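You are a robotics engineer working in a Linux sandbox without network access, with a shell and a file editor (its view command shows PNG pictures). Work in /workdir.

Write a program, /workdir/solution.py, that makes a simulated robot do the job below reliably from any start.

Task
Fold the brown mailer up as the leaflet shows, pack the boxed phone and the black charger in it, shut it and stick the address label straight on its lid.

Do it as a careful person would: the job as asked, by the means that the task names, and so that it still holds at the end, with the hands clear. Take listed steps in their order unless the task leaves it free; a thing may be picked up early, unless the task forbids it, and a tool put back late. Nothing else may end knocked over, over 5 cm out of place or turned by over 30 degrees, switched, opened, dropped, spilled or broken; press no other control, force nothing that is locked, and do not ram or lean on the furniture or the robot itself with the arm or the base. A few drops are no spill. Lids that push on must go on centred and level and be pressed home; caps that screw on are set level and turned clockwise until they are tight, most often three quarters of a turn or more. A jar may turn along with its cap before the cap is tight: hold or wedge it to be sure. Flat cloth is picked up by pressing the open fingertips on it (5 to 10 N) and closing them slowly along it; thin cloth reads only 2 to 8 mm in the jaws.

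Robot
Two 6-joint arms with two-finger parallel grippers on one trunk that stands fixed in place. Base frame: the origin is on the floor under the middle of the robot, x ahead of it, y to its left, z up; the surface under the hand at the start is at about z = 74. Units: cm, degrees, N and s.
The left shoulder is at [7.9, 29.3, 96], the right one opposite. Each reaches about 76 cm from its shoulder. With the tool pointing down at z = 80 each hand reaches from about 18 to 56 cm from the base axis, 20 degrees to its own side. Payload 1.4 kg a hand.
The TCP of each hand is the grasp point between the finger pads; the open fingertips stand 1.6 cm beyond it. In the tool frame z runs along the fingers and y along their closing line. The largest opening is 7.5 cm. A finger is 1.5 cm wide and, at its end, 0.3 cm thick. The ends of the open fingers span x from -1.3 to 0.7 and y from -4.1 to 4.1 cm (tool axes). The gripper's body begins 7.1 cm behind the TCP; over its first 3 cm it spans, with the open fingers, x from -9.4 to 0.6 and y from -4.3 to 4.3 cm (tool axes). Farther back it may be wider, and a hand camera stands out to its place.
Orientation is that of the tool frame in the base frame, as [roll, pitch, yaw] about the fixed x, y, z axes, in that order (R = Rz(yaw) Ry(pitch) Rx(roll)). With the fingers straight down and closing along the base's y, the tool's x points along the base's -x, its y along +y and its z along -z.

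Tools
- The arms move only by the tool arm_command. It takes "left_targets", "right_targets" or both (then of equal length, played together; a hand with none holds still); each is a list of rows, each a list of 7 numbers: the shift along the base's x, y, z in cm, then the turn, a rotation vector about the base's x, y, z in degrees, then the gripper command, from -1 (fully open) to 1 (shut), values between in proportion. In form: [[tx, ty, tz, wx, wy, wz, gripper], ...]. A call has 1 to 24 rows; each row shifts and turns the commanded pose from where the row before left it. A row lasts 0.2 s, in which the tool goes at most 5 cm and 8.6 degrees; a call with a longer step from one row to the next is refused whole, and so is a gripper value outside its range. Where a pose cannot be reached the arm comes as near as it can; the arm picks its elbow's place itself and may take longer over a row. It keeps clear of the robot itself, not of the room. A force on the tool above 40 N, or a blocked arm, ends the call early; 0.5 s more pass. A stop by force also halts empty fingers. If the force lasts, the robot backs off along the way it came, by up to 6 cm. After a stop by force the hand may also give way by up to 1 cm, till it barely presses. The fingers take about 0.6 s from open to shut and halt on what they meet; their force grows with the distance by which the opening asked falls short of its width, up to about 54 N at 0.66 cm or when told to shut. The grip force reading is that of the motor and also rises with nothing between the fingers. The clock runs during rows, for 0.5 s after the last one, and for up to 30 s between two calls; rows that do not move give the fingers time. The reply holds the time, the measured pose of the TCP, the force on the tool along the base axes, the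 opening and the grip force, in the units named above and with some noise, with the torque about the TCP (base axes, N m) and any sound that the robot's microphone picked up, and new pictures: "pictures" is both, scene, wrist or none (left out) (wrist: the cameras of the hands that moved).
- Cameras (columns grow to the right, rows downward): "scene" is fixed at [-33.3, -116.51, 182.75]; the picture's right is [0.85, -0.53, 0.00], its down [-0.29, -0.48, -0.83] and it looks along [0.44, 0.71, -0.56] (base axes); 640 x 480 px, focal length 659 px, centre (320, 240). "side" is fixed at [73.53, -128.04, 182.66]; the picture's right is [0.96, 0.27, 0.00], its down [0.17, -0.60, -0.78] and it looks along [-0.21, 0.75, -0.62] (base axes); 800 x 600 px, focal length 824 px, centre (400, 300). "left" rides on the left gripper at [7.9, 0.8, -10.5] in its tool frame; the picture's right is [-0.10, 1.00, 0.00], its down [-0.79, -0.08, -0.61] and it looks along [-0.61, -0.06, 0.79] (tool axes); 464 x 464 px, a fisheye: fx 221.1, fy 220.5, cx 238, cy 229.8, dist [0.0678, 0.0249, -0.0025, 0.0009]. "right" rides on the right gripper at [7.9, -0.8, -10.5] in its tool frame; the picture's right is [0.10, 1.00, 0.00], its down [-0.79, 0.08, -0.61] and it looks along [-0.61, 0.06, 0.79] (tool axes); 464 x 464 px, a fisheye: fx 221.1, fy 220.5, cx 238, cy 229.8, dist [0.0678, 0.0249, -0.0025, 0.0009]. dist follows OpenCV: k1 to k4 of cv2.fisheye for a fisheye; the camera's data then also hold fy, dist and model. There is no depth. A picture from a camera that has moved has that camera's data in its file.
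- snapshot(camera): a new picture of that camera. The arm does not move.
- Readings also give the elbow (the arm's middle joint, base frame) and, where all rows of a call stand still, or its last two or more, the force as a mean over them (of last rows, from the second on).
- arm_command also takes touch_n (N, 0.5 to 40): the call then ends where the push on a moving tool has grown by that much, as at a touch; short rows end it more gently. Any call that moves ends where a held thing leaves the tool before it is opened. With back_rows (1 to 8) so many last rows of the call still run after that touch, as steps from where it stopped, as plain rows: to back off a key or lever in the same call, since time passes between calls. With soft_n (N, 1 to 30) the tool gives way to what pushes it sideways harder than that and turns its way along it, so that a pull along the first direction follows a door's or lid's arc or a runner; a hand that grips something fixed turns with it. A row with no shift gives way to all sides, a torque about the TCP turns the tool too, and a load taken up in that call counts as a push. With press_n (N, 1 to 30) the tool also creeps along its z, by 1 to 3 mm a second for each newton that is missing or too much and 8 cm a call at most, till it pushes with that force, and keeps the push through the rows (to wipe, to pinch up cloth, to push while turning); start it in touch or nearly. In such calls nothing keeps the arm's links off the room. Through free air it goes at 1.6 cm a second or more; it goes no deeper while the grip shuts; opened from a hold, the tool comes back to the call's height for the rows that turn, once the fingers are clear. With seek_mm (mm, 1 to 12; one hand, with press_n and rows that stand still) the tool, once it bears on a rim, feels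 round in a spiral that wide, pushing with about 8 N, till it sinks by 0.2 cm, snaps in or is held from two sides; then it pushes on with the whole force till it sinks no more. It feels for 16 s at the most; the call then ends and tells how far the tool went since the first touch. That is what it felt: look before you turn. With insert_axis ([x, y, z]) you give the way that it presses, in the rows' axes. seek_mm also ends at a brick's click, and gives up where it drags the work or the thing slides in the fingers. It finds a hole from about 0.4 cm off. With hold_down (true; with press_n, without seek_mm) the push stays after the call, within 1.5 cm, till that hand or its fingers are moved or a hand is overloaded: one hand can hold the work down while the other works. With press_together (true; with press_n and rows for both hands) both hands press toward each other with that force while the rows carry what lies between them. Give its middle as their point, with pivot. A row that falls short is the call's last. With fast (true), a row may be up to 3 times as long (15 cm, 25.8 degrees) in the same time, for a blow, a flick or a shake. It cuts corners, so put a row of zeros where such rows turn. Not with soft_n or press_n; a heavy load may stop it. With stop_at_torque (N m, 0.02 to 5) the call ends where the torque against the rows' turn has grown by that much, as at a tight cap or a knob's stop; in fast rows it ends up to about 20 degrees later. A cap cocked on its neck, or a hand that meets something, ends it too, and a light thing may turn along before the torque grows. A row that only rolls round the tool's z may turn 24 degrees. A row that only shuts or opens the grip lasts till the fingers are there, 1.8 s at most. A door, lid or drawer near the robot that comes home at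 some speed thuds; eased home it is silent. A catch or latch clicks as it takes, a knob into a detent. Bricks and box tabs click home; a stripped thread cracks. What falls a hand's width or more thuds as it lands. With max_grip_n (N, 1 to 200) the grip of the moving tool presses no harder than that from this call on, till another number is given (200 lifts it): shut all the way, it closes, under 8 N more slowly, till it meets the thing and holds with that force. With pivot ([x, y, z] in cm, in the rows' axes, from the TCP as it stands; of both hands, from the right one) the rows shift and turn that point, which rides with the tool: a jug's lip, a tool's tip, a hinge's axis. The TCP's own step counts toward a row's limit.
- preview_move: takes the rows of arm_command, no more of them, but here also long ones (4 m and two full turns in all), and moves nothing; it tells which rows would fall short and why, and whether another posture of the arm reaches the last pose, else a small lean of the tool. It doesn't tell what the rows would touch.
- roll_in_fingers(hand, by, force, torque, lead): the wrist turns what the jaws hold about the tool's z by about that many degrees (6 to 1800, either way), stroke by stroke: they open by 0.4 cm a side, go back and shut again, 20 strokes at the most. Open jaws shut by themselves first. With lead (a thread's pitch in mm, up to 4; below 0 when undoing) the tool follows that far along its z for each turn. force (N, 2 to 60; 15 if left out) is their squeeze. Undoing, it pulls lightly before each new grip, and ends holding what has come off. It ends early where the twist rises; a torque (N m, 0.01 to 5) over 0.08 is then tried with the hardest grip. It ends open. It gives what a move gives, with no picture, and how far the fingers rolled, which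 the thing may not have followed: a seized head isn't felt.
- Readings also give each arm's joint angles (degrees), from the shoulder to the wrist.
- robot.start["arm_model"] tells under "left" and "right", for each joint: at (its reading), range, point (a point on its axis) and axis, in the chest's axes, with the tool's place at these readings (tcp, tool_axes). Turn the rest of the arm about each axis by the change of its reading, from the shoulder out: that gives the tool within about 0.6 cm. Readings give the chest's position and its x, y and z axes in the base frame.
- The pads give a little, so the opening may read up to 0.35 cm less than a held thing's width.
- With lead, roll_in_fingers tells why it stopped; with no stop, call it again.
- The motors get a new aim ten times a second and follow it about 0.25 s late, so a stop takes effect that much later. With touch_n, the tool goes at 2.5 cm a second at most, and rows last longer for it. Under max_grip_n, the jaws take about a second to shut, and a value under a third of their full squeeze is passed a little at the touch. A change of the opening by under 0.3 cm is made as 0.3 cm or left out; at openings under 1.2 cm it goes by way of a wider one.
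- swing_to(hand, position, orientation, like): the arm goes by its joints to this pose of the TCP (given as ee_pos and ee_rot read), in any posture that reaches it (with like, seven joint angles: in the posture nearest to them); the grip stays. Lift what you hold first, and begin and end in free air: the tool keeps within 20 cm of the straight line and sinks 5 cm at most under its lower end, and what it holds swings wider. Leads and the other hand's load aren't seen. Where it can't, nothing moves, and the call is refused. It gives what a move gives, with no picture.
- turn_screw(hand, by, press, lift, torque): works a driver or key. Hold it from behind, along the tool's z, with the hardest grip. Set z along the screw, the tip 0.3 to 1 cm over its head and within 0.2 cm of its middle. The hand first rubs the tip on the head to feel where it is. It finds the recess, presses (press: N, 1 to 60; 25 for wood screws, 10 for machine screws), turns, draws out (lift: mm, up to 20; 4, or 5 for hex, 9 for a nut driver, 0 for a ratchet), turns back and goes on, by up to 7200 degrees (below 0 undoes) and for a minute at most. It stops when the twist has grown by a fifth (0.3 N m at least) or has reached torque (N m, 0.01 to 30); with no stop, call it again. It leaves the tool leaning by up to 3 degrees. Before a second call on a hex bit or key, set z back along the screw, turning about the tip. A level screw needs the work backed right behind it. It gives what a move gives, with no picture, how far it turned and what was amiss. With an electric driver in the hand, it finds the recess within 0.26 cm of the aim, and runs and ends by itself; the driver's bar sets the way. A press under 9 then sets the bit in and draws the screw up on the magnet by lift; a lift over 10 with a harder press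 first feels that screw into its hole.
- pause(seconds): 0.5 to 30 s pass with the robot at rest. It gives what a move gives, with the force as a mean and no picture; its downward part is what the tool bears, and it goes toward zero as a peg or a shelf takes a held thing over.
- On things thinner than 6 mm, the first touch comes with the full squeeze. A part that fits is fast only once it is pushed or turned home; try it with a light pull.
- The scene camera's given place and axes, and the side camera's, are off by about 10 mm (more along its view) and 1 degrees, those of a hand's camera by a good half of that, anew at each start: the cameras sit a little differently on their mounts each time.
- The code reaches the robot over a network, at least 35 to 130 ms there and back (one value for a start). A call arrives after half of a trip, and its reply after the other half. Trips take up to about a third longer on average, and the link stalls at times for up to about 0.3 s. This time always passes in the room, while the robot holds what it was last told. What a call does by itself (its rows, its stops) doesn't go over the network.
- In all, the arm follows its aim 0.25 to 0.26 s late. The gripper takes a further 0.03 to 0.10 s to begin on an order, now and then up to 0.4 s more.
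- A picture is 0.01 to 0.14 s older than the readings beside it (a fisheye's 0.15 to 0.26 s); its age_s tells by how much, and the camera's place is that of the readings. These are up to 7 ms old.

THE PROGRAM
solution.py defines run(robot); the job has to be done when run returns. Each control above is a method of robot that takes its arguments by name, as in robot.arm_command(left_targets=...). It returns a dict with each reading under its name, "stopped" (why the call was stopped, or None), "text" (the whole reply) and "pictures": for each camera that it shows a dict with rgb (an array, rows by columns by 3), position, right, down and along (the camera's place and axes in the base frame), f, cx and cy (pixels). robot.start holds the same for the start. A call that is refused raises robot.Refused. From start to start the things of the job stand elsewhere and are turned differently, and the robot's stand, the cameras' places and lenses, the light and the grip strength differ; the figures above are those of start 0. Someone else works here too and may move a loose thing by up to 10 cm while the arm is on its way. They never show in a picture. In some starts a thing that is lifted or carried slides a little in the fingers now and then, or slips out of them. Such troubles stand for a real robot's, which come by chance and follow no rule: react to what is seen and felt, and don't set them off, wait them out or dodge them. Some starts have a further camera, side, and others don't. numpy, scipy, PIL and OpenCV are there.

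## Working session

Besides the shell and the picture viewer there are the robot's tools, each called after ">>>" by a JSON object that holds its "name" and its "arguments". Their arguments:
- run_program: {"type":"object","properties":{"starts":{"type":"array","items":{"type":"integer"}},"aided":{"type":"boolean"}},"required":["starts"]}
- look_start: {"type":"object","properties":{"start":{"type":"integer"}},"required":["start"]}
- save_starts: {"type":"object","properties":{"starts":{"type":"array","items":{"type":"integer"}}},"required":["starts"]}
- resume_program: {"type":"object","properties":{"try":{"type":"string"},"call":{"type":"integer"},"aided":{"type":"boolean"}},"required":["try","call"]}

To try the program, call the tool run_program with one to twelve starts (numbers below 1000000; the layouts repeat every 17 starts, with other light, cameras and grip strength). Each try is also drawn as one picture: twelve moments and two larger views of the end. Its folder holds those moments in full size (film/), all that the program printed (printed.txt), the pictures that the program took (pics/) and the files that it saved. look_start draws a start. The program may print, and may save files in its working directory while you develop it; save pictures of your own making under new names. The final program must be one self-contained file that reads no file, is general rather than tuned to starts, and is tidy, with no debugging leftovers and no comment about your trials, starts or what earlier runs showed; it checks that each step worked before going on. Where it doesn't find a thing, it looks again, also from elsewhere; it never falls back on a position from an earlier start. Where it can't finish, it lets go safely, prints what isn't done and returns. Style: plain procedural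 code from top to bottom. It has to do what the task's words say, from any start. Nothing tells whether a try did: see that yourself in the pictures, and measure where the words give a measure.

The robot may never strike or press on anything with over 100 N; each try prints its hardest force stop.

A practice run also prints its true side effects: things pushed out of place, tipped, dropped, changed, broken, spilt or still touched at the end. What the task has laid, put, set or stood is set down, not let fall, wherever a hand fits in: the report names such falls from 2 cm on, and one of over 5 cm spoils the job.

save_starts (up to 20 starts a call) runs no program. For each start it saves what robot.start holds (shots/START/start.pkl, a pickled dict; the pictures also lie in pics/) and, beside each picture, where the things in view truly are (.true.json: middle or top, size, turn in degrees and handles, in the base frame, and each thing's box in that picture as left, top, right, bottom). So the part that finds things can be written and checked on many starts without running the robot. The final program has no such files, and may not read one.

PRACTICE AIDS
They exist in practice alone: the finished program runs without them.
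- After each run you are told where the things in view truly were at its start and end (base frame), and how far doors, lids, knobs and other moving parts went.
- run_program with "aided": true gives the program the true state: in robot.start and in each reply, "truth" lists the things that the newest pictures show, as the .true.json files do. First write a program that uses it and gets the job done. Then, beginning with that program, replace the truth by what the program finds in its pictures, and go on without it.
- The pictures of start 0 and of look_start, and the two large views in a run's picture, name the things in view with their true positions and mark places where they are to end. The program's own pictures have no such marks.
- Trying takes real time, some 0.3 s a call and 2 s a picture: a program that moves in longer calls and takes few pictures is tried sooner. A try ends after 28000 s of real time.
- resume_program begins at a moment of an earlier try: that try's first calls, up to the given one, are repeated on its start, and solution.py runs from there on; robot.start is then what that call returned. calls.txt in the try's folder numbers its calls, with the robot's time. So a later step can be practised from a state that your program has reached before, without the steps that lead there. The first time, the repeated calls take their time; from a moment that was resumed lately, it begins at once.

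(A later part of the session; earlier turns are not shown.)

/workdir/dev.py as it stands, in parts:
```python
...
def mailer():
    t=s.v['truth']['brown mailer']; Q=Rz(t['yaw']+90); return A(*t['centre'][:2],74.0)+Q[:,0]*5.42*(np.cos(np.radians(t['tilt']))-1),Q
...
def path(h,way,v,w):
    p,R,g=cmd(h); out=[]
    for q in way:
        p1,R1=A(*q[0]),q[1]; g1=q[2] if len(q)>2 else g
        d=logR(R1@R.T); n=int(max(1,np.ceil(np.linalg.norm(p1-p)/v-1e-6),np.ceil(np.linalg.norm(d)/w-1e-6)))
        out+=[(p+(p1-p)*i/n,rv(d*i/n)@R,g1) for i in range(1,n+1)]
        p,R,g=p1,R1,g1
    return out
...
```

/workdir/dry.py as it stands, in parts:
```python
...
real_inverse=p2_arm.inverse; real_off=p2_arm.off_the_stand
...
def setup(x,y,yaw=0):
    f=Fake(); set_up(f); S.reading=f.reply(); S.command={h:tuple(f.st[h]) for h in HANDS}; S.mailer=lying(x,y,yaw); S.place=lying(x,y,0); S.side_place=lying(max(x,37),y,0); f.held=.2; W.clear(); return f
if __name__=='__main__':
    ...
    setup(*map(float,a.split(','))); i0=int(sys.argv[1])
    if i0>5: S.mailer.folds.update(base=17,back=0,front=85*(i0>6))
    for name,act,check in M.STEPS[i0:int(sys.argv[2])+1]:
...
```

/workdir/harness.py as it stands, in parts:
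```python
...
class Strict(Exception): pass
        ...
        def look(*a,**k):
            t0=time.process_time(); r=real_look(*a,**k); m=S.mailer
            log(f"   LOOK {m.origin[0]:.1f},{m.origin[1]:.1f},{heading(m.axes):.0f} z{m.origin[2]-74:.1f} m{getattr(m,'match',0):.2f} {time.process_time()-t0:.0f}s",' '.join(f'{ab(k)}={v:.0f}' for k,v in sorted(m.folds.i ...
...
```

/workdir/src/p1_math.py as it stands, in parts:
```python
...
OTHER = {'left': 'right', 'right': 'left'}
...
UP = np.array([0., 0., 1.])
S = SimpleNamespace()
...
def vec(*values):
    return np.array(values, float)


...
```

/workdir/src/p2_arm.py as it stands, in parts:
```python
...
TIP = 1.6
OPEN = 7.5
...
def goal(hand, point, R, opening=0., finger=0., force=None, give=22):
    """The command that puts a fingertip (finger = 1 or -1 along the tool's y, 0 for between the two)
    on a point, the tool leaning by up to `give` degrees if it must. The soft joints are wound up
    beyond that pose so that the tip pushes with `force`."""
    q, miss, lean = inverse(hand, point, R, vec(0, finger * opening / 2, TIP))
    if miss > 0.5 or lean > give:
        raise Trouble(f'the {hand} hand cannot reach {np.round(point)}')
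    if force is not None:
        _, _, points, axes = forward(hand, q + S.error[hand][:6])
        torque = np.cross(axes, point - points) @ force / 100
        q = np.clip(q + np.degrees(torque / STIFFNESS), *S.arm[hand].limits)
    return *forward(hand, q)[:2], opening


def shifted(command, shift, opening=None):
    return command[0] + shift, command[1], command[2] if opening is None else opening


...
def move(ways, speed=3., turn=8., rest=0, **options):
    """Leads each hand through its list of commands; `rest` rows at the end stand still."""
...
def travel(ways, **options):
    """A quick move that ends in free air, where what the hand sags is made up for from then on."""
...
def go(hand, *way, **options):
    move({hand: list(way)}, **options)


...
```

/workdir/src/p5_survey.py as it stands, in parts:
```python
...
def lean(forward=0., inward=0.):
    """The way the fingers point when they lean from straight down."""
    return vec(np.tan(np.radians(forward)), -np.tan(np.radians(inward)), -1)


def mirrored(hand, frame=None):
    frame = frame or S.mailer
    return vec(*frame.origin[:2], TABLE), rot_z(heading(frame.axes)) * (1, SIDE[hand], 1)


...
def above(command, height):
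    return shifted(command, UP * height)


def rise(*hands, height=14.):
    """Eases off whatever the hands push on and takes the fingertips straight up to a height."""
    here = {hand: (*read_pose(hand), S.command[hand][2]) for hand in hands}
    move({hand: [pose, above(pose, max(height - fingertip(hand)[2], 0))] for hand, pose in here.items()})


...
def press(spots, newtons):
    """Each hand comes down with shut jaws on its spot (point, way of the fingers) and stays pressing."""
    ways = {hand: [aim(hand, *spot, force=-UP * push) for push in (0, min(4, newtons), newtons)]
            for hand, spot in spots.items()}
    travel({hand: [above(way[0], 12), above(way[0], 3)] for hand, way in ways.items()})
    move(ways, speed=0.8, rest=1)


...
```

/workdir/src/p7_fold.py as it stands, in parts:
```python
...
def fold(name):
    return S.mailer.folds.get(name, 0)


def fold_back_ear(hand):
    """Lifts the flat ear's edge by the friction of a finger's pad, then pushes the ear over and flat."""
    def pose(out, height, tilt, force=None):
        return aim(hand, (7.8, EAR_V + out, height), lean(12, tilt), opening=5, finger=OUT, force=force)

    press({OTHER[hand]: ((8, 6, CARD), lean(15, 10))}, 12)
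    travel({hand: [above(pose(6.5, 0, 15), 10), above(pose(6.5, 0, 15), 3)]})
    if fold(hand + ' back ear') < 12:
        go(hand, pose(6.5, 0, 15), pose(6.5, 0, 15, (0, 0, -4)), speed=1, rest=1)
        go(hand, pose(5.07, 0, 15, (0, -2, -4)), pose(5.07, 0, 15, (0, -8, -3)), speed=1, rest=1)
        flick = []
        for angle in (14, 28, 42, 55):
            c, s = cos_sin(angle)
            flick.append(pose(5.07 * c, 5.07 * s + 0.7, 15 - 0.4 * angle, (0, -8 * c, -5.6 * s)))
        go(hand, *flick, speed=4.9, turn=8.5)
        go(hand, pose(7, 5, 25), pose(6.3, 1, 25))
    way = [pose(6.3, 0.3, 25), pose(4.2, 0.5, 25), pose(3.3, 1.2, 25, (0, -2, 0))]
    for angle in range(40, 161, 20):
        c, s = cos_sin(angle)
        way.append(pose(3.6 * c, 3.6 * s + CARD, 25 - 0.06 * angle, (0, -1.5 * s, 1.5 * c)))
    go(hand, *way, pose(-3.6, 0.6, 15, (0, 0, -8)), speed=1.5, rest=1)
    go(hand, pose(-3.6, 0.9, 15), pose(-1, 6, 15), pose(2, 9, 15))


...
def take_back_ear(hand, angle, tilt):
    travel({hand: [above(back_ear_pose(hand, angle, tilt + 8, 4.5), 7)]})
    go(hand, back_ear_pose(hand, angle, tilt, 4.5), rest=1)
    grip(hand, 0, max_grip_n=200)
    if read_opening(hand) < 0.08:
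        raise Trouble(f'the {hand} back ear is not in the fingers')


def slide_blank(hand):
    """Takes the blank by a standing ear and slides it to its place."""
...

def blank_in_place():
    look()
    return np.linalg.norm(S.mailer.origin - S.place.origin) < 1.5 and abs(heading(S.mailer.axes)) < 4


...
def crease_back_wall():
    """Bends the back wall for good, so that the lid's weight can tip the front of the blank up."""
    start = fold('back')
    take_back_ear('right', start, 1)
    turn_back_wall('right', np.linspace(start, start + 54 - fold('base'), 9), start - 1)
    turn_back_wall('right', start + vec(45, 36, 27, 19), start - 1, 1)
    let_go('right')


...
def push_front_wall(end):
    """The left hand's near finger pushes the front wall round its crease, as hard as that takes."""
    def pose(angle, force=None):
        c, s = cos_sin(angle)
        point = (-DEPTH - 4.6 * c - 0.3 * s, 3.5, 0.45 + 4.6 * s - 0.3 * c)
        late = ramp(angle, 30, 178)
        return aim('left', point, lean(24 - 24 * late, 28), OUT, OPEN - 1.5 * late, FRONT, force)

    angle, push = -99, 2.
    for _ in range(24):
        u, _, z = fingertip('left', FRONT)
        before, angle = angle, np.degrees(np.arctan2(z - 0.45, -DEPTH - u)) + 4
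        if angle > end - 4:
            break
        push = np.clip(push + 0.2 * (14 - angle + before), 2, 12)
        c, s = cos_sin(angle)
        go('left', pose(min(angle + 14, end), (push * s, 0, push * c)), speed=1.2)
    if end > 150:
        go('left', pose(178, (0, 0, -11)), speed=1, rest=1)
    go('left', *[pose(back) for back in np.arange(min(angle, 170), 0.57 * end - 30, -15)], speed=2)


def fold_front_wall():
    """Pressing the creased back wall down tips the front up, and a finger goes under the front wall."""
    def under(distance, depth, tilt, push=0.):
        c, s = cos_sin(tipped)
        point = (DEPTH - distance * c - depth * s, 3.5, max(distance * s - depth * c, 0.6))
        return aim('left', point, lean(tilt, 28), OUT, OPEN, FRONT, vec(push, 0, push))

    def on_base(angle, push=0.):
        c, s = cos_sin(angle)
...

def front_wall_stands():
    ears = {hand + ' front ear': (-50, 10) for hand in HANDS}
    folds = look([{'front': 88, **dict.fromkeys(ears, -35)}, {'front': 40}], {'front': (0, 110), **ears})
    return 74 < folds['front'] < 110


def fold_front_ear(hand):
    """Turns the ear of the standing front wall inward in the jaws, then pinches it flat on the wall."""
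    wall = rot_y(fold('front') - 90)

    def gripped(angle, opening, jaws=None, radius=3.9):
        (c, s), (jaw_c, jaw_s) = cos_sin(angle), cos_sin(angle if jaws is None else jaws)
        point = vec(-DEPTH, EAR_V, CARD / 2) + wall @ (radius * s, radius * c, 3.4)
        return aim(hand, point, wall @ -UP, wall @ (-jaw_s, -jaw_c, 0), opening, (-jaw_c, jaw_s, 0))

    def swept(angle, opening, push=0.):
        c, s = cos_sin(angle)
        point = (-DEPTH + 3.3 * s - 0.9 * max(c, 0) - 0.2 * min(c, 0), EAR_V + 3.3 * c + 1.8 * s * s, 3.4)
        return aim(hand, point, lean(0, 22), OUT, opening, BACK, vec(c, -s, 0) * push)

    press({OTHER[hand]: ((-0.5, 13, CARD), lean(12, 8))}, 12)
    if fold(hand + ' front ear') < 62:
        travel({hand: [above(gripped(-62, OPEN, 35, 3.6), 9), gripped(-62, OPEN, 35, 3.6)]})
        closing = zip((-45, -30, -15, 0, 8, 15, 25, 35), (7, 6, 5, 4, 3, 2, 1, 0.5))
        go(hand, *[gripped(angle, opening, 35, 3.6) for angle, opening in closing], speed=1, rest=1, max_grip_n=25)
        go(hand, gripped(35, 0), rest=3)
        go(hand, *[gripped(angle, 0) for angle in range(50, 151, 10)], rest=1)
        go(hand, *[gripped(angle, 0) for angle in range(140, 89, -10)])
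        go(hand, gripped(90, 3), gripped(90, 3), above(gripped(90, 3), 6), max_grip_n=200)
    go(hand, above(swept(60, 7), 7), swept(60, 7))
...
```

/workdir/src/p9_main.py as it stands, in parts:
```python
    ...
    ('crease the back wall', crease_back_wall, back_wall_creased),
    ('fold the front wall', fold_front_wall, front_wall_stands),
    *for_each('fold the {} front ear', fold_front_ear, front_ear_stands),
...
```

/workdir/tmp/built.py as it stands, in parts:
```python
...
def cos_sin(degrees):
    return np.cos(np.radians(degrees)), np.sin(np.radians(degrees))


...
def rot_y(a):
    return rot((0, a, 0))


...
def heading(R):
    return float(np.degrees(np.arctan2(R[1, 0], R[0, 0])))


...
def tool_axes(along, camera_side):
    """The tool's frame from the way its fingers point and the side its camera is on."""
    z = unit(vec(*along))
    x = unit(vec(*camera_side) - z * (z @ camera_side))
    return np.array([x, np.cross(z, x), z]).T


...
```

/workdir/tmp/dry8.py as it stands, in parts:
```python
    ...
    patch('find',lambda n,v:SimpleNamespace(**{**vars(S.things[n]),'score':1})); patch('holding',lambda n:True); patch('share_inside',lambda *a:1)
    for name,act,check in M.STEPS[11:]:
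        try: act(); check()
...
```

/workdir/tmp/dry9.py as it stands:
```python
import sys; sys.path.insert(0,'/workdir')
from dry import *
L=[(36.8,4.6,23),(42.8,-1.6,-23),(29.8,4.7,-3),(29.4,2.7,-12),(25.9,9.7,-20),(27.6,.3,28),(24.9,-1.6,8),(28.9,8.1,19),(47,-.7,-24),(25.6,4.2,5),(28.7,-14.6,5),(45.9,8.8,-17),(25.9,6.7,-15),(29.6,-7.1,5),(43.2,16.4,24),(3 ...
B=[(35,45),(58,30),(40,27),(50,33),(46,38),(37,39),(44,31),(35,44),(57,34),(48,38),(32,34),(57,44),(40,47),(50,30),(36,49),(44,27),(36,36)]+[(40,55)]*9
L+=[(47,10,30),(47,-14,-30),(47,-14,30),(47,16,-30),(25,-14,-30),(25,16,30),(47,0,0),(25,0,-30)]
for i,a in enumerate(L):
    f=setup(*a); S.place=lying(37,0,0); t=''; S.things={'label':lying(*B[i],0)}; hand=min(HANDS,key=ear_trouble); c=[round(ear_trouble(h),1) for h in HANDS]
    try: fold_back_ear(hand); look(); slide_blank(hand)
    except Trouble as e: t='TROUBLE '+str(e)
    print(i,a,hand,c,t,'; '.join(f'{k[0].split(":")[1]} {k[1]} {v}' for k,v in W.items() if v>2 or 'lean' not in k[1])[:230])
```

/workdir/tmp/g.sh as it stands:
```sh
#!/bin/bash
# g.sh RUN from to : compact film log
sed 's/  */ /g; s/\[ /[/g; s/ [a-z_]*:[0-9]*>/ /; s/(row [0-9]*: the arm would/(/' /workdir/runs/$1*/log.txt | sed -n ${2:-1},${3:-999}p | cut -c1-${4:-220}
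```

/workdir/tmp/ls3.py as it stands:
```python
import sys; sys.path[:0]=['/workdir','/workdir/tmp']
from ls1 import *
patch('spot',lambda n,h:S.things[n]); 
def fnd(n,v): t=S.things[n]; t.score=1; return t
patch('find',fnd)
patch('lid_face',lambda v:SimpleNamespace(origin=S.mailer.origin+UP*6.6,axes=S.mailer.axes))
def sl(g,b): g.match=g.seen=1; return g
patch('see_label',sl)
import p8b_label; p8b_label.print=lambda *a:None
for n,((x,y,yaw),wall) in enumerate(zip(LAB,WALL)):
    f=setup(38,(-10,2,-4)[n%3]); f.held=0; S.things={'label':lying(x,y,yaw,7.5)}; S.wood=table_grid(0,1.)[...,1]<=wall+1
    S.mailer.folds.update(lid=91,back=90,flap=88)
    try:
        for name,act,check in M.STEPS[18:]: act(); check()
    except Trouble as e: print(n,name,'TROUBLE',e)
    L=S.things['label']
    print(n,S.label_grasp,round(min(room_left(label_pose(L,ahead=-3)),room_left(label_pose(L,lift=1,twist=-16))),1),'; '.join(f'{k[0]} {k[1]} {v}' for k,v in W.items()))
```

```bash
cd /workdir; tmp/g.sh 110 1 200 240
```

```text
resumed 6 0.0
== 6 fold the front wall @155
#156 press:63 L[-3.9 17. 18.4] w0.00 g36 F[0 0 -1] R[8.7 0.6 3.9] w0.00 g39 F[2 1 1] M(38.5,1.1,-1,t0) bw=20 lbe=93 rbe=90
#158 press:64 L[-3.9 17. 18.5] w0.00 g36 F[0 0 -1] R[8.6 0.7 0.5] w0.00 g40 F[-1 -1 5] M(38.9,1.1,-1,t20) bw=20 lbe=93 rbe=90
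#160 fold_front_wall:128 L[-8.7 3.4 5.5] w7.50 g0 F[1 0 2] R[8.6 0.7 0.5] w0.00 g39 F[-1 -1 5] M(38.9,1.1,-1,t20) bw=20 lbe=92 rbe=90
#162 fold_front_wall:129 L[-5.7 3.5 4.6] w7.50 g0 F[0 0 1] R[8.6 0.7 0.5] w0.00 g40 F[-2 -2 5] M(38.9,1.1,-1,t20) bw=20 lbe=92 rbe=90
#164 rise:43 L[-5.7 3.5 4.6] w7.50 g0 F[0 1 1] R[8.2 1. 6. ] w0.00 g39 F[-2 -1 -1] M(38.8,1.0,-1,t20) bw=20 lbe=92 rbe=90
#166 fold_front_wall:131 L[-5.7 3.5 4.6] w7.50 g0 F[0 0 1] R[-1.5 0.4 4.8] w0.00 g39 F[0 0 1] M(38.8,1.0,-1,t20) bw=20 lbe=92 rbe=90
#168 fold_front_wall:133 L[-5.3 3.4 4.8] w7.50 g0 F[-1 1 0] R[-1.6 0.4 3.1] w0.00 g40 F[-2 -2 4] M(39.4,1.1,-2,t17) bw=19 fw=5 lbe=92 rbe=90
#170 fold_front_wall:133 L[-5.1 3.6 4.8] w7.50 g0 F[-1 0 -1] R[-1.6 0.3 2.4] w0.00 g40 F[1 -1 7] M(39.4,1.1,-3,t13) bw=19 fw=14 lbe=92 rbe=90
#172 fold_front_wall:133 L[-5. 3.9 4.8] w7.50 g0 F[-1 -1 -2] R[-1.5 0.1 1.2] w0.00 g39 F[0 0 8] M(39.6,1.2,-5,t6) bw=19 fw=26 lbe=92 rbe=90
#174 fold_front_wall:133 L[-4.5 3.8 5.1] w7.50 g0 F[-2 0 -3] R[-1.7 0.3 0.2] w0.00 g40 F[1 -2 15] M(39.5,1.2,-4,t0) bw=19 fw=44 lbe=92 rbe=90
#176 push_front_wall:108 L[-5. 4. 5.3] w7.12 g1 F[-2 0 -2] R[-1.7 0.3 0.2] w0.00 g40 F[0 -1 15] M(39.5,1.2,-4,t0) bw=19 fw=45 lbe=92 rbe=90
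#178 push_front_wall:108 L[-4.5 4. 5.7] w7.14 g2 F[-7 3 0] R[-1.7 0.3 0.2] w0.00 g39 F[0 -1 14] M(39.5,1.2,-4,t0) bw=19 fw=50 lbe=92 rbe=90
#180 push_front_wall:108 L[-2.9 3.8 6.7] w7.12 g2 F[-5 3 0] R[-1.7 0.3 0.2] w0.00 g39 F[1 -1 15] M(39.5,1.2,-4,t0) bw=19 fw=67 lbe=92 rbe=90
#182 push_front_wall:108 L[-2.1 3.8 6.7] w6.86 g1 F[-6 2 3] R[-1.7 0.3 0.2] w0.00 g39 F[1 -2 15] M(39.5,1.2,-4,t0) bw=19 fw=75 lbe=92 rbe=90
#184 push_front_wall:111 L[-6. 3.6 4.2] w7.44 g0 F[2 -1 0] R[-1.7 0.3 0.2] w0.00 g40 F[1 -1 15] M(39.5,1.2,-4,t0) bw=19 fw=37 lbe=92 rbe=90
#186 rise:43 L[-6.1 3.6 4.2] w7.44 g0 F[2 0 0] R[-2.1 0.4 8.1] w0.00 g39 F[0 -1 -2] M(39.9,1.2,-4,t19) bw=19 fw=37 lbe=92 rbe=90
#188 press:63 L[-6.1 3.6 4.1] w7.44 g0 F[1 -1 1] R[2.8 0.2 3.4] w0.00 g39 F[0 0 -1] M(39.9,1.2,-4,t19) bw=19 fw=37 lbe=92 rbe=90
#190 press:64 L[-6.1 3.6 4.2] w7.44 g0 F[2 -1 0] R[2.5 0.5 0.2] w0.00 g40 F[-1 -2 16] M(39.5,1.2,-4,t0) bw=19 fw=36 lbe=92 rbe=90
#192 push_front_wall:108 L[-5.2 3.5 4.9] w7.46 g1 F[-2 0 -2] R[2.5 0.5 0.2] w0.00 g40 F[0 -1 18] M(39.5,1.2,-4,t0) bw=19 fw=41 lbe=92 rbe=90
#194 push_front_wall:108 L[-4.4 3.5 5.6] w7.16 g0 F[-2 0 -3] R[2.5 0.5 0.2] w0.00 g39 F[-1 -2 16] M(39.5,1.2,-4,t0) bw=19 fw=52 lbe=92 rbe=90
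#196 push_front_wall:108 L[-3.6 3.5 6. ] w7.18 g1 F[-5 2 1] R[2.5 0.5 0.2] w0.00 g40 F[0 0 16] M(39.5,1.2,-4,t0) bw=19 fw=60 lbe=92 rbe=90
#198 push_front_wall:108 L[-2.8 3.4 6.3] w6.90 g1 F[-5 2 -1] R[2.5 0.5 0.2] w0.00 g39 F[-1 0 17] M(39.5,1.2,-4,t0) bw=19 fw=68 lbe=92 rbe=90
#200 push_front_wall:108 L[-1.9 3.4 6.2] w6.90 g1 F[-6 2 0] R[2.5 0.5 0.2] w0.00 g40 F[-1 -1 16] M(39.5,1.2,-4,t0) bw=19 fw=76 lbe=92 rbe=90
#202 push_front_wall:108 L[-1. 3.4 6. ] w6.62 g2 F[-7 2 3] R[2.5 0.5 0.2] w0.00 g39 F[-1 -2 16] M(39.5,1.2,-4,t0) bw=19 fw=86 lbe=92 rbe=90
#204 push_front_wall:108 L[0. 3.4 5.7] w6.62 g1 F[-8 3 3] R[2.5 0.5 0.2] w0.00 g40 F[-1 -2 17] M(39.5,1.2,-4,t0) bw=19 fw=98 lbe=92 rbe=90
#206 push_front_wall:108 L[1.5 3.4 5.2] w6.62 g1 F[-5 1 4] R[2.5 0.5 0.2] w0.00 g40 F[-1 -1 16] M(39.5,1.2,-4,t0) bw=19 fw=117 lbe=92 rbe=90
#208 push_front_wall:108 L[2.5 3.4 4.3] w6.34 g1 F[-5 2 5] R[2.5 0.5 0.2] w0.00 g39 F[-1 0 17] M(39.5,1.2,-4,t0) bw=19 fw=135 lbe=92 rbe=90
#210 push_front_wall:108 L[2.1 3.2 4.2] w6.04 g0 F[0 -1 2] R[2.7 -0. 0.8] w0.00 g0 F[1 0 1] STOP stopped in row 2 (right hand): the force on the tool passed its limit at 40 N (the reading M(39.8,1.1,-4,t0) bw=19 fw=130 lbe=92 rbe=90
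Trouble trying to fold the front wall: stopped in row 2 (right hand): the force on the tool passed its limit at 40 N (the readings are from after the stop); the commanded pose is now the measured one
TROUBLE strict run:124|carry_out:74|attempt:65|<lambda>:83|<genexpr>:83
```

```bash
cd /workdir; python - <<'E'
def sub(f,a,b,n=1):
    s=open(f).read(); assert s.count(a)>=1,(f,a); open(f,'w').write(s.replace(a,b) if n==0 else s.replace(a,b,n))
f='src/p7_fold.py'
s=open(f).read(); i=s.index('def fold_front_wall'); j=s.index('def front_wall_stands')
s=s[:i]+'''def lift_front_wall():
    """Pressing the creased back wall down tips the front up. A finger goes under the front wall and
    keeps it up while the base is pressed down again."""
    def under(distance, depth, tilt, push=0.):
        c, s = cos_sin(tipped)
        point = (DEPTH - distance * c - depth * s, 3.5, max(distance * s - depth * c, 0.6))
        return aim('left', point, lean(tilt, 28), OUT, OPEN, FRONT, vec(push, 0, push))

    def on_base(angle, push=0.):
        c, s = cos_sin(angle)
        return aim('right', (DEPTH - 7.6 * c, 0.5, CARD + 7.6 * s), lean(5, 28), force=-UP * push)

    keep_in_place()
    tipped = fold('base') + fold('back')
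    press({'right': ((8.5, 0.5, CARD), lean(8, 24))}, 4)
    travel({'left': [above(under(18.6, 1.8, 7), 9), under(18.6, 1.8, 7)]})
    go('left', under(16.5, 2.4, 18), under(14.3, 2.6, 28), speed=1, rest=1)
    rise('right', height=7)
    travel({'right': [above(on_base(tipped), 5), above(on_base(tipped), 1.5)]})
    for share, push, backing in ((0.8, 1, 0), (0.5, 4, 1.5), (0.2, 7, 3), (0, 13, 4)):
        move({'right': [on_base(tipped * share, push)], 'left': [under(14.3, 2.6, 28, backing)]}, speed=0.6)
    push_front_wall(95)


def front_wall_lifted():
    return look([{'front': 40}], {'front': (0, 70)})['front'] > 24


def fold_front_wall():
    keep_in_place()
    press({'right': ((2.8, 0.5, CARD), lean(5, 28))}, 14)
    c, s = cos_sin(fold('front'))
    outside = aim('left', (-DEPTH - 6.5 * c - 1.8, 3.5, 4.6 * s - 0.8), lean(12, 28), OUT, OPEN, FRONT)
    travel({'left': [above(outside, 9), outside]})
    push_front_wall(170)


'''+s[j:]
open(f,'w').write(s)
sub(f,'''    go('left', *[pose(back) for back in np.arange(min(angle, 170), 0.57 * end - 30, -15)], speed=2)
''','''    go('left', *[pose(back) for back in np.arange(min(angle, 170), 0.57 * end - 30, -15)], speed=2)
    go('left', shifted(S.command['left'], S.mailer.axes[:, 0] * -1.5 - S.command['left'][1][:, 2] * 4))
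''')
sub(f,'''def blank_in_place():
    look()
    return np.linalg.norm(S.mailer.origin - S.place.origin) < 1.5 and abs(heading(S.mailer.axes)) < 4
''','''def out_of_place(distance, angle):
    return np.linalg.norm(S.mailer.origin - S.place.origin) > distance or abs(heading(S.mailer.axes)) > angle


def blank_in_place():
    look()
    return not out_of_place(2, 5)


def keep_in_place():
    if out_of_place(3.5, 9):
        slide_blank('right')
        look()
''')
sub(f,'''    start = fold('back')
    take_back_ear('right', start, 1)''','''    keep_in_place()
    start = fold('back')
    take_back_ear('right', start, 1)''')
sub(f,'''    press({OTHER[hand]: ((-0.5, 13, CARD), lean(12, 8))}, 12)
''','''    press({OTHER[hand]: ((-0.5, 13, CARD), lean(12, 8))}, 12)
''')
sub(f,'''    wall = rot_y(fold('front') - 90)

    def gripped''','''    def gripped''')
sub(f,'''    press({OTHER[hand]: ((-0.5, 13, CARD), lean(12, 8))}, 12)
''','''    keep_in_place()
    wall = rot_y(fold('front') - 90)
    press({OTHER[hand]: ((-0.5, 13, CARD), lean(12, 8))}, 12)
''')
sub('src/p9_main.py','''    ('fold the front wall',''','''    ('lift the front wall', lift_front_wall, front_wall_lifted),
    ('fold the front wall',''')
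sub('src/p2_arm.py','if miss > 0.5 or lean > give','if miss > 0.5 + lean / 25 or lean > give')
E
python tmp/dry9.py | grep -E '^(14|17|18) '; sed -i 's/STEPS\[11:\]/STEPS[12:]/' tmp/dry8.py; sed -i 's/STEPS\[18:\]/STEPS[19:]/' tmp/ls3.py
cat > solution.py <<'E'
import sys; sys.path.insert(0,'/workdir')
import harness
from harness import *
def run(robot): harness.run(robot, film=(6,7), resume='108_start59', until=7)
E
```

```text
14 (43.2, 16.4, 24) left [4.7, 12.9] TROUBLE the right hand cannot reach [53. 14. 74.] 17 r lean 14.6
17 (47, 10, 30) left [1, 14.5] TROUBLE the right hand cannot reach [57.  9. 74.] 17 r lean 15.4
18 (47, -14, -30) right [18.6, -1] TROUBLE the left hand cannot reach [ 57. -13.  74.] 17 l lean 18.3
```

>>> {"name": "resume_program", "arguments": {"try": "108_start59", "call": 154, "aided": true}}

```text
start 59: the program ran to its end; ended at 303 s after 105 calls; force stops 0; side effects: none; picture: runs/111_start59/film.png
truly, at the start (base frame, cm): brown mailer middle [47.0, -0.7, 74.1], turned -114.0 degrees; boxed phone middle [48.9, -31.3, 74.8], turned 134.0 degrees; brown mailer inside top [47.4, -0.9, 74.3], turned -114.0 degrees; black charger middle [36.2, -33.8, 75.0], turned -5.0 degrees; address label middle [57.0, 34.0, 81.5], turned -124.0 degrees; brown mailer right front ear middle [34.3, -8.0, 74.1], turned to -0.0 degrees (shut 90.0, open 0.0); brown mailer right inner wall middle [38.6, -19.1, 74.1], turned to 0.0 degrees (shut 90.0, open 0.0); brown mailer right wall top middle [40.1, -15.9, 74.1], turned to 0.0 degrees (shut 90.0, open 0.0); brown mailer right outer wall middle [41.6, -12.7, 74.1], turned to -0.0 degrees (shut 90.0, open 0.0); brown mailer right back ear middle [49.8, -15.1, 74.1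], turned to 0.0 degrees (shut 90.0, open 0.0); brown mailer front wall middle [39.1, 2.8, 74.1], turned to 0.0 degrees (shut 90.0, open 0.0); brown mailer back wall middle [54.9, -4.3, 74.1], turned to -0.0 degrees (shut 90.0, open 0.0); brown mailer right lid wing middle [58.0, -17.9, 74.1], turned to 0.0 degrees (shut 90.0, open 0.0); brown mailer left front ear middle [44.1, 13.6, 74.1], turned to -0.0 degrees (shut 90.0, open 0.0); brown mailer lid middle [62.6, -7.8, 74.1], turned to -0.0 degrees (shut 90.0, open 0.0); label feeder middle [60.1, 32.0, 77.7], turned -124.0 degrees
truly, at the end (base frame, cm): brown mailer middle [39.6, 1.3, 76.0], turned -95.0 degrees; boxed phone middle [48.9, -31.3, 74.8], turned 134.0 degrees; brown mailer inside top [40.1, 1.3, 76.0], turned -95.0 degrees; black charger middle [36.2, -33.8, 75.0], turned -5.0 degrees; address label middle [57.0, 34.0, 81.5], turned -124.0 degrees; brown mailer left front ear middle [35.3, 12.9, 81.3], turned to -43.6 degrees (shut 90.0, open 0.0); brown mailer right front ear middle [33.5, -9.4, 81.3], turned to -43.6 degrees (shut 90.0, open 0.0); brown mailer right wall top middle [38.3, -15.3, 76.0], turned to 0.2 degrees (shut 90.0, open 0.0); brown mailer right inner wall middle [38.0, -18.8, 76.0], turned to -0.0 degrees (shut 90.0, open 0.0); brown mailer right outer wall middle [38.6, -11.7, 76.0], turned to 0.1 degrees (shut 90.0, open 0.0); brown mailer left wall top middle [40.9, 18.0, 76.0], turned to 0.7 degrees (shut 90.0, open 0.0); brown mailer left outer wall middle [40.7, 14.4, 76.0], turned to 0.0 degrees (shut 90.0, open 0.0); brown mailer left inner wall middle [41.2, 21.5, 76.0], turned to -0.0 degrees (shut 90.0, open 0.0); brown mailer front wall middle [35.9, 1.6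, 80.7], turned to 96.0 degrees (shut 90.0, open 0.0); brown mailer right back ear middle [47.1, -8.8, 76.6], turned to 90.1 degrees (shut 90.0, open 0.0); brown mailer left back ear middle [48.6, 10.1, 76.6], turned to 92.5 degrees (shut 90.0, open 0.0)
truly, parts that move: brown mailer right front ear turns from 90 (shut) to 0 (open) degrees: -0 at the start, -77.2 to -0 on the way, -43.6 at the end; brown mailer right inner wall turns from 90 (shut) to 0 (open) degrees: 0 at the start, 0 to 0 on the way, -0 at the end; brown mailer right wall top turns from 90 (shut) to 0 (open) degrees: 0 at the start, 0 to 0.3 on the way, 0.2 at the end; brown mailer right outer wall turns from 90 (shut) to 0 (open) degrees: -0 at the start, -0 to 1.2 on the way, 0.1 at the end; brown mailer right back ear turns from 90 (shut) to 0 (open) degrees: 0 at the start, 0 to 90.1 on the way, 90.1 at the end; brown mailer front wall turns from 90 (shut) to 0 (open) degrees: 0 at the start, 0 to 160.8 on the way, 96 at the end; brown mailer back wall turns from 90 (shut) to 0 (open) degrees: -0 at the start, -0 to 20.4 on the way, 19 at the end; brown mailer right lid wing turns from 90 (shut) to 0 (open) degrees: 0 at the start, 0 to 0.1 on the way, 0.1 at the end
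end fold the left front ear M(39.6,1.3,-5,t19) bw=19 fw=96 lbe=92 lfe=-44 rbe=90 rfe=-44
```

```bash
cd /workdir; tmp/g.sh 111 1 200 200
```

```text
resumed 6 0.0
== 6 lift the front wall @155
#156 press:63 L[-3.9 17. 18.4] w0.00 g36 F[0 0 -1] R[8.7 0.7 3.9] w0.00 g39 F[0 0 1] M(38.5,1.1,-1,t0) bw=20 lbe=93 rbe=90
#158 press:64 L[-3.9 17. 18.5] w0.00 g36 F[0 0 -1] R[8.6 0.7 0.5] w0.00 g39 F[0 0 5] M(38.9,1.1,-1,t20) bw=20 lbe=93 rbe=90
#160 lift_front_wall:141 L[-8.6 3.5 5.5] w7.50 g0 F[0 0 2] R[8.6 0.7 0.5] w0.00 g40 F[1 0 6] M(38.9,1.1,-1,t20) bw=20 lbe=93 rbe=90
#162 lift_front_wall:142 L[-5.7 3.4 4.5] w7.50 g0 F[1 -1 1] R[8.6 0.7 0.5] w0.00 g39 F[1 0 6] M(38.9,1.1,-1,t20) bw=20 lbe=92 rbe=90
#164 rise:43 L[-5.7 3.4 4.5] w7.50 g0 F[0 -1 1] R[8.2 1.1 6. ] w0.00 g39 F[4 2 -1] M(38.9,1.1,-1,t20) bw=20 lbe=92 rbe=90
#166 lift_front_wall:144 L[-5.7 3.4 4.5] w7.50 g0 F[-1 0 2] R[-1.5 0.5 4.8] w0.00 g40 F[0 0 2] M(38.9,1.1,-1,t20) bw=20 lbe=92 rbe=90
#168 lift_front_wall:146 L[-5.8 3.5 4.4] w7.50 g0 F[0 0 1] R[-1.7 0.4 2.9] w0.00 g39 F[0 0 3] M(39.1,1.2,-3,t16) bw=19 fw=4 lbe=92 rbe=90
#170 lift_front_wall:146 L[-5.8 3.8 4.2] w7.50 g0 F[-1 -1 -2] R[-1.8 0.3 2.1] w0.00 g40 F[0 -1 6] M(39.2,1.3,-4,t11) bw=19 fw=11 lbe=92 rbe=90
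#172 lift_front_wall:146 L[-5.5 3.9 4.3] w7.50 g0 F[-2 0 -2] R[-1.7 0.3 1.1] w0.00 g39 F[0 0 7] M(39.3,1.4,-4,t5) bw=19 fw=24 lbe=92 rbe=90
#174 lift_front_wall:146 L[-4.8 3.9 4.7] w7.50 g0 F[-2 1 -4] R[-1.8 0.3 0.2] w0.00 g40 F[1 -2 15] M(39.3,1.4,-4,t0) bw=19 fw=42 lbe=92 rbe=90
#176 push_front_wall:119 L[-5.4 4. 4.7] w7.22 g1 F[-3 1 -4] R[-1.8 0.3 0.2] w0.00 g39 F[0 -1 14] M(39.3,1.4,-4,t0) bw=19 fw=41 lbe=92 rbe=90
#178 push_front_wall:119 L[-5.2 4. 4.9] w7.24 g2 F[-5 2 -2] R[-1.8 0.3 0.2] w0.00 g39 F[0 -1 16] M(39.3,1.4,-4,t0) bw=19 fw=43 lbe=92 rbe=90
#180 push_front_wall:119 L[-3.9 3.8 5.9] w7.22 g2 F[-6 3 -1] R[-1.8 0.3 0.2] w0.00 g39 F[0 -1 16] M(39.3,1.4,-4,t0) bw=19 fw=58 lbe=92 rbe=90
#182 push_front_wall:119 L[-1.9 3.8 6.7] w6.96 g2 F[-8 3 0] R[-1.8 0.3 0.2] w0.00 g39 F[0 -2 14] M(39.3,1.4,-4,t0) bw=19 fw=79 lbe=92 rbe=90
#184 push_front_wall:122 L[-6. 3.6 4.1] w7.24 g0 F[2 -1 0] R[-1.8 0.3 0.2] w0.00 g40 F[0 -1 16] M(39.3,1.4,-4,t0) bw=19 fw=38 lbe=92 rbe=90
#186 push_front_wall:123 L[-8.4 5. 7.7] w7.24 g0 F[4 -3 -2] R[-1.8 0.3 0.2] w0.00 g40 F[0 -2 15] M(39.3,1.4,-4,t0) bw=19 fw=38 lbe=92 rbe=90
#188 rise:43 L[-8.7 5.3 13.4] w7.24 g0 F[0 0 -2] R[-2.4 0.6 13. ] w0.00 g40 F[0 -1 -2] 
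#189 look:65 L[-4. 17.1 18.9] w0.00 g39 F[-2 2 -1] R[-2.6 16.9 18.3] w0.00 g39 F[1 0 0] M(39.6,1.3,-4,t19) bw=19 fw=38 lbe=92 rbe=90
 LOOK 40.1,0.6,-5 z0.1 m0.71 2s tip=19 fw=37 lbe=92 rbe=90 | T M(39.6,1.3,-4,t19) bw=19 fw=38 lbe=92 rbe=90
 done cpu 3s M(39.6,1.3,-4,t19) bw=19 fw=38 lbe=92 rbe=90
== 7 fold the front wall @193
#194 press:63 L[-5.7 16.5 19. ] w0.00 g39 F[-1 0 0] R[3. 0.5 3.8] w0.00 g40 F[1 0 1] M(39.6,1.3,-4,t19) bw=19 fw=38 lbe=92 rbe=90
#196 press:64 L[-5.6 16.5 19. ] w0.00 g39 F[-1 -1 0] R[2.8 0.7 0.2] w0.00 g39 F[1 -1 16] M(39.2,1.4,-4,t0) bw=19 fw=38 lbe=92 rbe=90
#198 fold_front_wall:159 L[-8.4 3.4 3.1] w7.50 g0 F[0 0 2] R[2.8 0.7 0.2] w0.00 g40 F[-1 -2 17] M(39.2,1.4,-4,t0) bw=19 fw=38 lbe=92 rbe=90
#200 push_front_wall:119 L[-6.1 3.3 4.1] w7.50 g0 F[0 -1 -2] R[2.8 0.7 0.2] w0.00 g40 F[-1 -2 17] M(39.2,1.4,-4,t0) bw=19 fw=40 lbe=92 rbe=90
#202 push_front_wall:119 L[-5.6 3.3 4.6] w7.50 g0 F[-2 0 -2] R[2.8 0.7 0.2] w0.00 g39 F[-2 -2 17] M(39.2,1.4,-4,t0) bw=19 fw=47 lbe=92 rbe=90
#204 push_front_wall:119 L[-4.6 3.4 5.3] w7.50 g0 F[-2 1 -4] R[2.8 0.7 0.2] w0.00 g39 F[-1 -2 17] M(39.2,1.4,-4,t0) bw=19 fw=58 lbe=92 rbe=90
#206 push_front_wall:119 L[-3.6 3.5 6. ] w7.12 g1 F[-6 3 1] R[2.8 0.7 0.2] w0.00 g40 F[1 -1 16] M(39.2,1.4,-4,t0) bw=19 fw=71 lbe=92 rbe=90
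#208 push_front_wall:119 L[-3.1 3.5 5.9] w6.84 g2 F[-4 1 0] R[2.8 0.7 0.2] w0.00 g39 F[1 -1 17] M(39.2,1.4,-4,t0) bw=19 fw=76 lbe=92 rbe=90
#210 push_front_wall:119 L[-2.5 3.4 6. ] w6.86 g2 F[-7 1 0] R[2.8 0.7 0.2] w0.00 g40 F[0 0 15] M(39.2,1.4,-4,t0) bw=19 fw=83 lbe=92 rbe=90
#212 push_front_wall:119 L[-1.3 3.5 6. ] w6.86 g2 F[-8 2 -1] R[2.8 0.7 0.2] w0.00 g40 F[-1 -1 16] M(39.2,1.4,-4,t0) bw=19 fw=97 lbe=92 rbe=90
#214 push_front_wall:119 L[-0.1 3.5 5.6] w6.60 g2 F[-5 0 1] R[2.8 0.7 0.2] w0.00 g39 F[0 -2 17] M(39.3,1.4,-4,t0) bw=19 fw=113 lbe=92 rbe=90
#216 push_front_wall:119 L[1.1 3.5 4.8] w6.60 g1 F[-7 2 3] R[2.8 0.7 0.2] w0.00 g40 F[0 -2 17] M(39.3,1.4,-4,t0) bw=19 fw=130 lbe=92 rbe=90
#218 push_front_wall:119 L[1.4 3.5 4.2] w6.32 g2 F[-7 1 6] R[2.8 0.7 0.2] w0.00 g39 F[0 -1 16] M(39.3,1.4,-5,t0) bw=19 fw=136 lbe=92 lfe=-3 rbe=90 rfe=-3
#220 push_front_wall:119 L[1.7 3.6 3.9] w6.32 g2 F[-7 2 9] R[2.8 0.7 0.2] w0.00 g39 F[1 -1 16] M(39.3,1.4,-5,t0) bw=19 fw=140 lbe=92 lfe=-9 rbe=90 rfe=-9
#222 push_front_wall:119 L[1.9 3.6 3.7] w6.32 g2 F[-8 3 12] R[2.8 0.7 0.2] w0.00 g39 F[0 -1 17] M(39.3,1.4,-5,t0) bw=19 fw=143 lbe=92 lfe=-17 rbe=90 rfe=-17
#224 push_front_wall:119 L[2. 3.6 3.4] w6.32 g2 F[-9 2 13] R[2.8 0.7 0.2] w0.00 g40 F[0 -1 17] M(39.3,1.4,-5,t0) bw=19 fw=146 lbe=92 lfe=-25 rbe=90 rfe=-25
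#226 push_front_wall:119 L[2.1 3.6 3.1] w6.08 g2 F[-7 2 14] R[2.8 0.7 0.2] w0.00 g39 F[0 -2 17] M(39.3,1.4,-5,t0) bw=19 fw=150 lbe=92 lfe=-40 rbe=90 rfe=-40
#228 push_front_wall:119 L[2.4 3.7 2.3] w6.08 g2 F[-7 2 15] R[2.8 0.7 0.2] w0.00 g39 F[1 -2 17] M(39.3,1.4,-5,t0) bw=19 fw=160 lbe=92 lfe=-72 rbe=90 rfe=-72
#230 push_front_wall:119 L[2.4 3.7 2.3] w6.08 g1 F[-4 1 15] R[2.8 0.7 0.2] w0.00 g40 F[1 -2 17] M(39.3,1.4,-5,t0) bw=19 fw=160 lbe=92 lfe=-75 rbe=90 rfe=-75
#232 push_front_wall:119 L[2.4 3.7 2.2] w6.08 g2 F[-4 1 16] R[2.8 0.7 0.2] w0.00 g39 F[-1 -2 16] M(39.3,1.4,-5,t0) bw=19 fw=160 lbe=92 lfe=-76 rbe=90 rfe=-76
#234 push_front_wall:119 L[2.4 3.7 2.2] w6.08 g2 F[-4 2 16] R[2.8 0.7 0.2] w0.00 g40 F[-1 -2 18] M(39.3,1.4,-5,t0) bw=19 fw=160 lbe=92 lfe=-76 rbe=90 rfe=-76
#236 push_front_wall:119 L[2.4 3.7 2.2] w6.08 g2 F[-3 2 16] R[2.8 0.7 0.2] w0.00 g39 F[0 -1 16] M(39.3,1.4,-5,t0) bw=19 fw=160 lbe=92 lfe=-76 rbe=90 rfe=-76
#238 push_front_wall:119 L[2.4 3.7 2.2] w6.08 g2 F[-4 2 16] R[2.8 0.7 0.2] w0.00 g39 F[0 0 17] M(39.3,1.4,-5,t0) bw=19 fw=160 lbe=92 lfe=-76 rbe=90 rfe=-76
#240 push_front_wall:119 L[2.4 3.7 2.2] w6.08 g1 F[-5 1 15] R[2.8 0.7 0.2] w0.00 g39 F[1 -1 17] M(39.3,1.4,-5,t0) bw=19 fw=161 lbe=92 lfe=-76 rbe=90 rfe=-76
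#242 push_front_wall:119 L[2.4 3.7 2.2] w6.08 g2 F[-3 1 16] R[2.8 0.7 0.2] w0.00 g40 F[1 0 17] M(39.3,1.4,-5,t0) bw=19 fw=161 lbe=92 lfe=-76 rbe=90 rfe=-76
#244 push_front_wall:119 L[2.4 3.7 2.2] w6.08 g1 F[-3 1 16] R[2.8 0.7 0.2] w0.00 g39 F[0 -1 16] M(39.3,1.4,-5,t0) bw=19 fw=161 lbe=92 lfe=-76 rbe=90 rfe=-76
#246 push_front_wall:119 L[2.4 3.7 2.2] w6.08 g2 F[-4 2 15] R[2.8 0.7 0.2] w0.00 g39 F[0 -1 17] M(39.3,1.4,-5,t0) bw=19 fw=161 lbe=92 lfe=-76 rbe=90 rfe=-76
#248 push_front_wall:121 L[2.2 3.6 2.1] w6.04 g0 F[0 2 19] R[2.8 0.7 0.2] w0.00 g39 F[1 -2 17] M(39.3,1.4,-5,t0) bw=19 fw=161 lbe=92 lfe=-77 rbe=90 rfe=-77
#250 push_front_wall:122 L[-3.6 3.6 5.4] w7.04 g0 F[4 -2 -2] R[2.8 0.7 0.2] w0.00 g40 F[1 -2 17] M(39.3,1.4,-5,t0) bw=19 fw=96 lbe=92 lfe=-44 rbe=90 rfe=-44
#252 push_front_wall:123 L[-5.8 5.1 9.2] w7.04 g0 F[3 -2 0] R[2.8 0.7 0.2] w0.00 g40 F[0 -2 17] M(39.3,1.4,-5,t0) bw=19 fw=96 lbe=92 lfe=-44 rbe=90 rfe=-44
#254 rise:43 L[-6.1 5.3 13.4] w7.04 g0 F[0 0 0] R[2.3 0.9 13. ] w0.00 g40 F[0 0 -2] 
#255 look:65 L[-4.7 16.6 18.9] w0.00 g40 F[-1 0 0] R[-1.4 16.9 18.7] w0.00 g40 F[3 1 1] M(39.6,1.3,-5,t19) bw=19 fw=96 lbe=92 lfe=-44 rbe=90 rfe=-44
 LOOK 40.1,0.6,-5 z0.1 m0.74 4s tip=19 fw=99 lbe=92 lfe=-44 rbe=90 rfe=-42 | T M(39.6,1.3,-5,t19) bw=19 fw=96 lbe=92 lfe=-44 rbe=90 rfe=-44
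 done cpu 5s M(39.6,1.3,-5,t19) bw=19 fw=96 lbe=92 lfe=-44 rbe=90 rfe=-44
```

```bash
cd /workdir; python - <<'E'
import sys; sys.path.insert(0,'/workdir')
from dry import *
setup(43.2,16.4,24)
o,a=mirrored('right')
for pt in ((8,6,.3),(8,9,.3),(3,6,.3),(3,9,.3)):
  for l in ((15,10),(25,10),(35,15),(45,20)):
    q,m,le=real_inverse('right',o+a@pt,tool_axes(a@lean(*l),a@FRONT),vec(0,0,TIP)); print(pt,l,q.round(),round(m,2),round(le,1))
E
```

```text
(8, 6, 0.3) (15, 10) [41. 93.  3. 54. 86. 20.] 1.34 14.6
(8, 6, 0.3) (25, 10) [42. 88. 14. 45. 89. 21.] 0.05 7.3
(8, 6, 0.3) (35, 15) [41. 76. 39. 28. 88. 22.] 0.01 0.0
(8, 6, 0.3) (45, 20) [41. 67. 65.  2. 88. 26.] 0.0 0.0
(8, 9, 0.3) (15, 10) [38. 92.  3. 56. 85. 18.] 1.32 12.9
(8, 9, 0.3) (25, 10) [39. 88. 14. 47. 88. 18.] 0.03 5.4
(8, 9, 0.3) (35, 15) [38. 73. 46. 24. 86. 20.] 0.0 0.0
(8, 9, 0.3) (45, 20) [38. 65. 69. -0. 85. 24.] 0.0 0.0
(3, 6, 0.3) (15, 10) [42. 86. 14. 57. 86. 21.] 0.04 5.8
(3, 6, 0.3) (25, 10) [43. 73. 42. 39. 89. 21.] 0.0 0.0
(3, 6, 0.3) (35, 15) [43. 61. 70. 12. 89. 24.] 0.0 0.0
(3, 6, 0.3) (45, 20) [43. 57. 86. -9. 89. 27.] 0.01 0.0
(3, 9, 0.3) (15, 10) [39. 86. 14. 59. 85. 18.] 0.02 3.9
(3, 9, 0.3) (25, 10) [40. 69. 49. 35. 88. 19.] 0.0 0.0
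(3, 9, 0.3) (35, 15) [40. 59. 74. 10. 87. 21.] 0.0 0.0
(3, 9, 0.3) (45, 20) [ 39.  55.  89. -11.  87.  25.] 0.01 0.0
```

```bash
cd /workdir; python - <<'E'
def sub(f,a,b,n=1):
    s=open(f).read(); assert s.count(a)>=1,(f,a); open(f,'w').write(s.replace(a,b) if n==0 else s.replace(a,b,n))
f='src/p7_fold.py'
sub(f,"((8, 6, CARD), lean(15, 10))","((8, 6, CARD), lean(max(15, 3 * (S.mailer.origin[0] - 33)), 10))")
sub(f,"        if angle > end - 4:\n","        if angle > end - 4 or push == 12 and angle < before + 1:\n")
sub('src/p2_arm.py','if miss > 0.5 + lean / 25 or lean > give','if miss > 0.5 or lean > give')
E
python tmp/dry9.py | cut -c1-200; python dry.py 4 11 37,0 33,-6 41,2 | cut -c1-600
cat > solution.py <<'E'
import sys; sys.path.insert(0,'/workdir')
import harness
from harness import *
def run(robot): harness.run(robot)
E
```

```text
0 (36.8, 4.6, 23) left [1, 1.0]  
1 (42.8, -1.6, -23) right [7.3, -1]  
2 (29.8, 4.7, -3) right [34.4, -1]  
3 (29.4, 2.7, -12) right [1, -1]  
4 (25.9, 9.7, -20) left [2.5, 3.1]  17 stand 2.0
5 (27.6, 0.3, 28) right [5.8, -1]  
6 (24.9, -1.6, 8) right [2.4, -1]  
7 (28.9, 8.1, 19) right [1.7, -1]  
8 (47, -0.7, -24) right [11.2, -1]  17 l low 2.8; 63 l low 2.8
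9 (25.6, 4.2, 5) right [1, -1]  
10 (28.7, -14.6, 5) right [1, -1]  17 arms 1.5
11 (45.9, 8.8, -17) right [5.9, -1]  17 l low 0.9; 63 l low 0.9
12 (25.9, 6.7, -15) left [1, 1.5]  
13 (29.6, -7.1, 5) right [1, -1]  
14 (43.2, 16.4, 24) left [4.7, 12.9]  17 r lean 2.1; 17 r rowreach 4.5; 17 arms 0.2; 17 r low 2.1; 63 r low 2.1; 63 r rowreach 6.7
15 (33, 4.4, 8) right [31.8, -1]  
16 (44.3, 3.3, -32) right [9.3, -1]  17 l low 0.2; 63 l low 0.2
17 (47, 10, 30) left [1, 14.5]  17 r low 4.0; 63 r low 4.0
18 (47, -14, -30) right [18.6, -1]  17 l low 4.6; 63 l low 4.6
19 (47, -14, 30) left [1, 7.3]  17 r low 1.8; 25 l lean 6.2; 63 r low 1.8
20 (47, 16, -30) right [9.1, -0.1]  17 l low 1.7; 25 r lean 8.9; 63 l low 1.7; 49 r rowreach 3.2; 45 r lean 2.6
21 (25, -14, -30) left [1.2, 7.1]  17 stand 10.0
22 (25, 16, 30) right [9.1, 0.6]  17 stand 10.0
23 (47, 0, 0) right [4.0, 2.0]  17 l low 2.4; 63 l low 2.4
24 (25, 0, -30) left [1, 7.1]  17 stand 10.0
Traceback (most recent call last):
  File "/workdir/dry.py", line 69, in <module>
    try: act(); check()
         ~~~^^
  File "/workdir/src/p9_main.py", line 30, in <lambda>
    ('fold the other back ear', lambda: fold_back_ear(OTHER[S.first]), lambda: back_ear_stands(OTHER[S.first])),
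                                                            ^^^^^^^
AttributeError: 'types.SimpleNamespace' object has no attribute 'first'
```

```bash
cd /workdir; sed -i 's/lean(max(15, 3 \* (S.mailer.origin\[0\] - 33)), 10)/lean(np.clip(2 * S.mailer.origin[0] - 60, 15, 27), 10)/' src/p7_fold.py; sed -i 's/f.held=.2; W.clear()/S.first="right"; f.held=.2; W.clear()/; s/front=85\*(i0>6)/front=85*(i0>7)/' dry.py
python tmp/dry9.py | cut -c1-200 | grep -E '^(8|11|14|17|18|19|20|23) '; python dry.py 4 11 37,0 33,-6 41,2 | cut -c1-600
```

```text
8 (47, -0.7, -24) right [11.2, -1]  
11 (45.9, 8.8, -17) right [5.9, -1]  
14 (43.2, 16.4, 24) left [4.7, 12.9]  17 r lean 6.0; 17 r rowreach 4.5; 17 r low 2.0; 63 r low 2.0; 63 r rowreach 6.6
17 (47, 10, 30) left [1, 14.5]  17 r lean 5.7; 17 r rowreach 4.5; 17 r low 1.9; 63 r low 1.9; 63 r rowreach 6.6
18 (47, -14, -30) right [18.6, -1] TROUBLE the left hand cannot reach [ 57. -13.  74.] 17 l lean 10.3
19 (47, -14, 30) left [1, 7.3]  25 l lean 6.2
20 (47, 16, -30) right [9.1, -0.1]  25 r lean 8.9; 49 r rowreach 3.2; 45 r lean 2.6
23 (47, 0, 0) right [4.0, 2.0]  
37,0 
33,-6 lift_front_wall:141 stand 4.0; lift_front_wall:142 stand 6.0; lift_front_wall:146 stand 6.0; push_front_wall:123 stand 12.0; fold_front_wall:159 stand 4.0
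41,2 back_ear_pose:45 r lean 1.6
```

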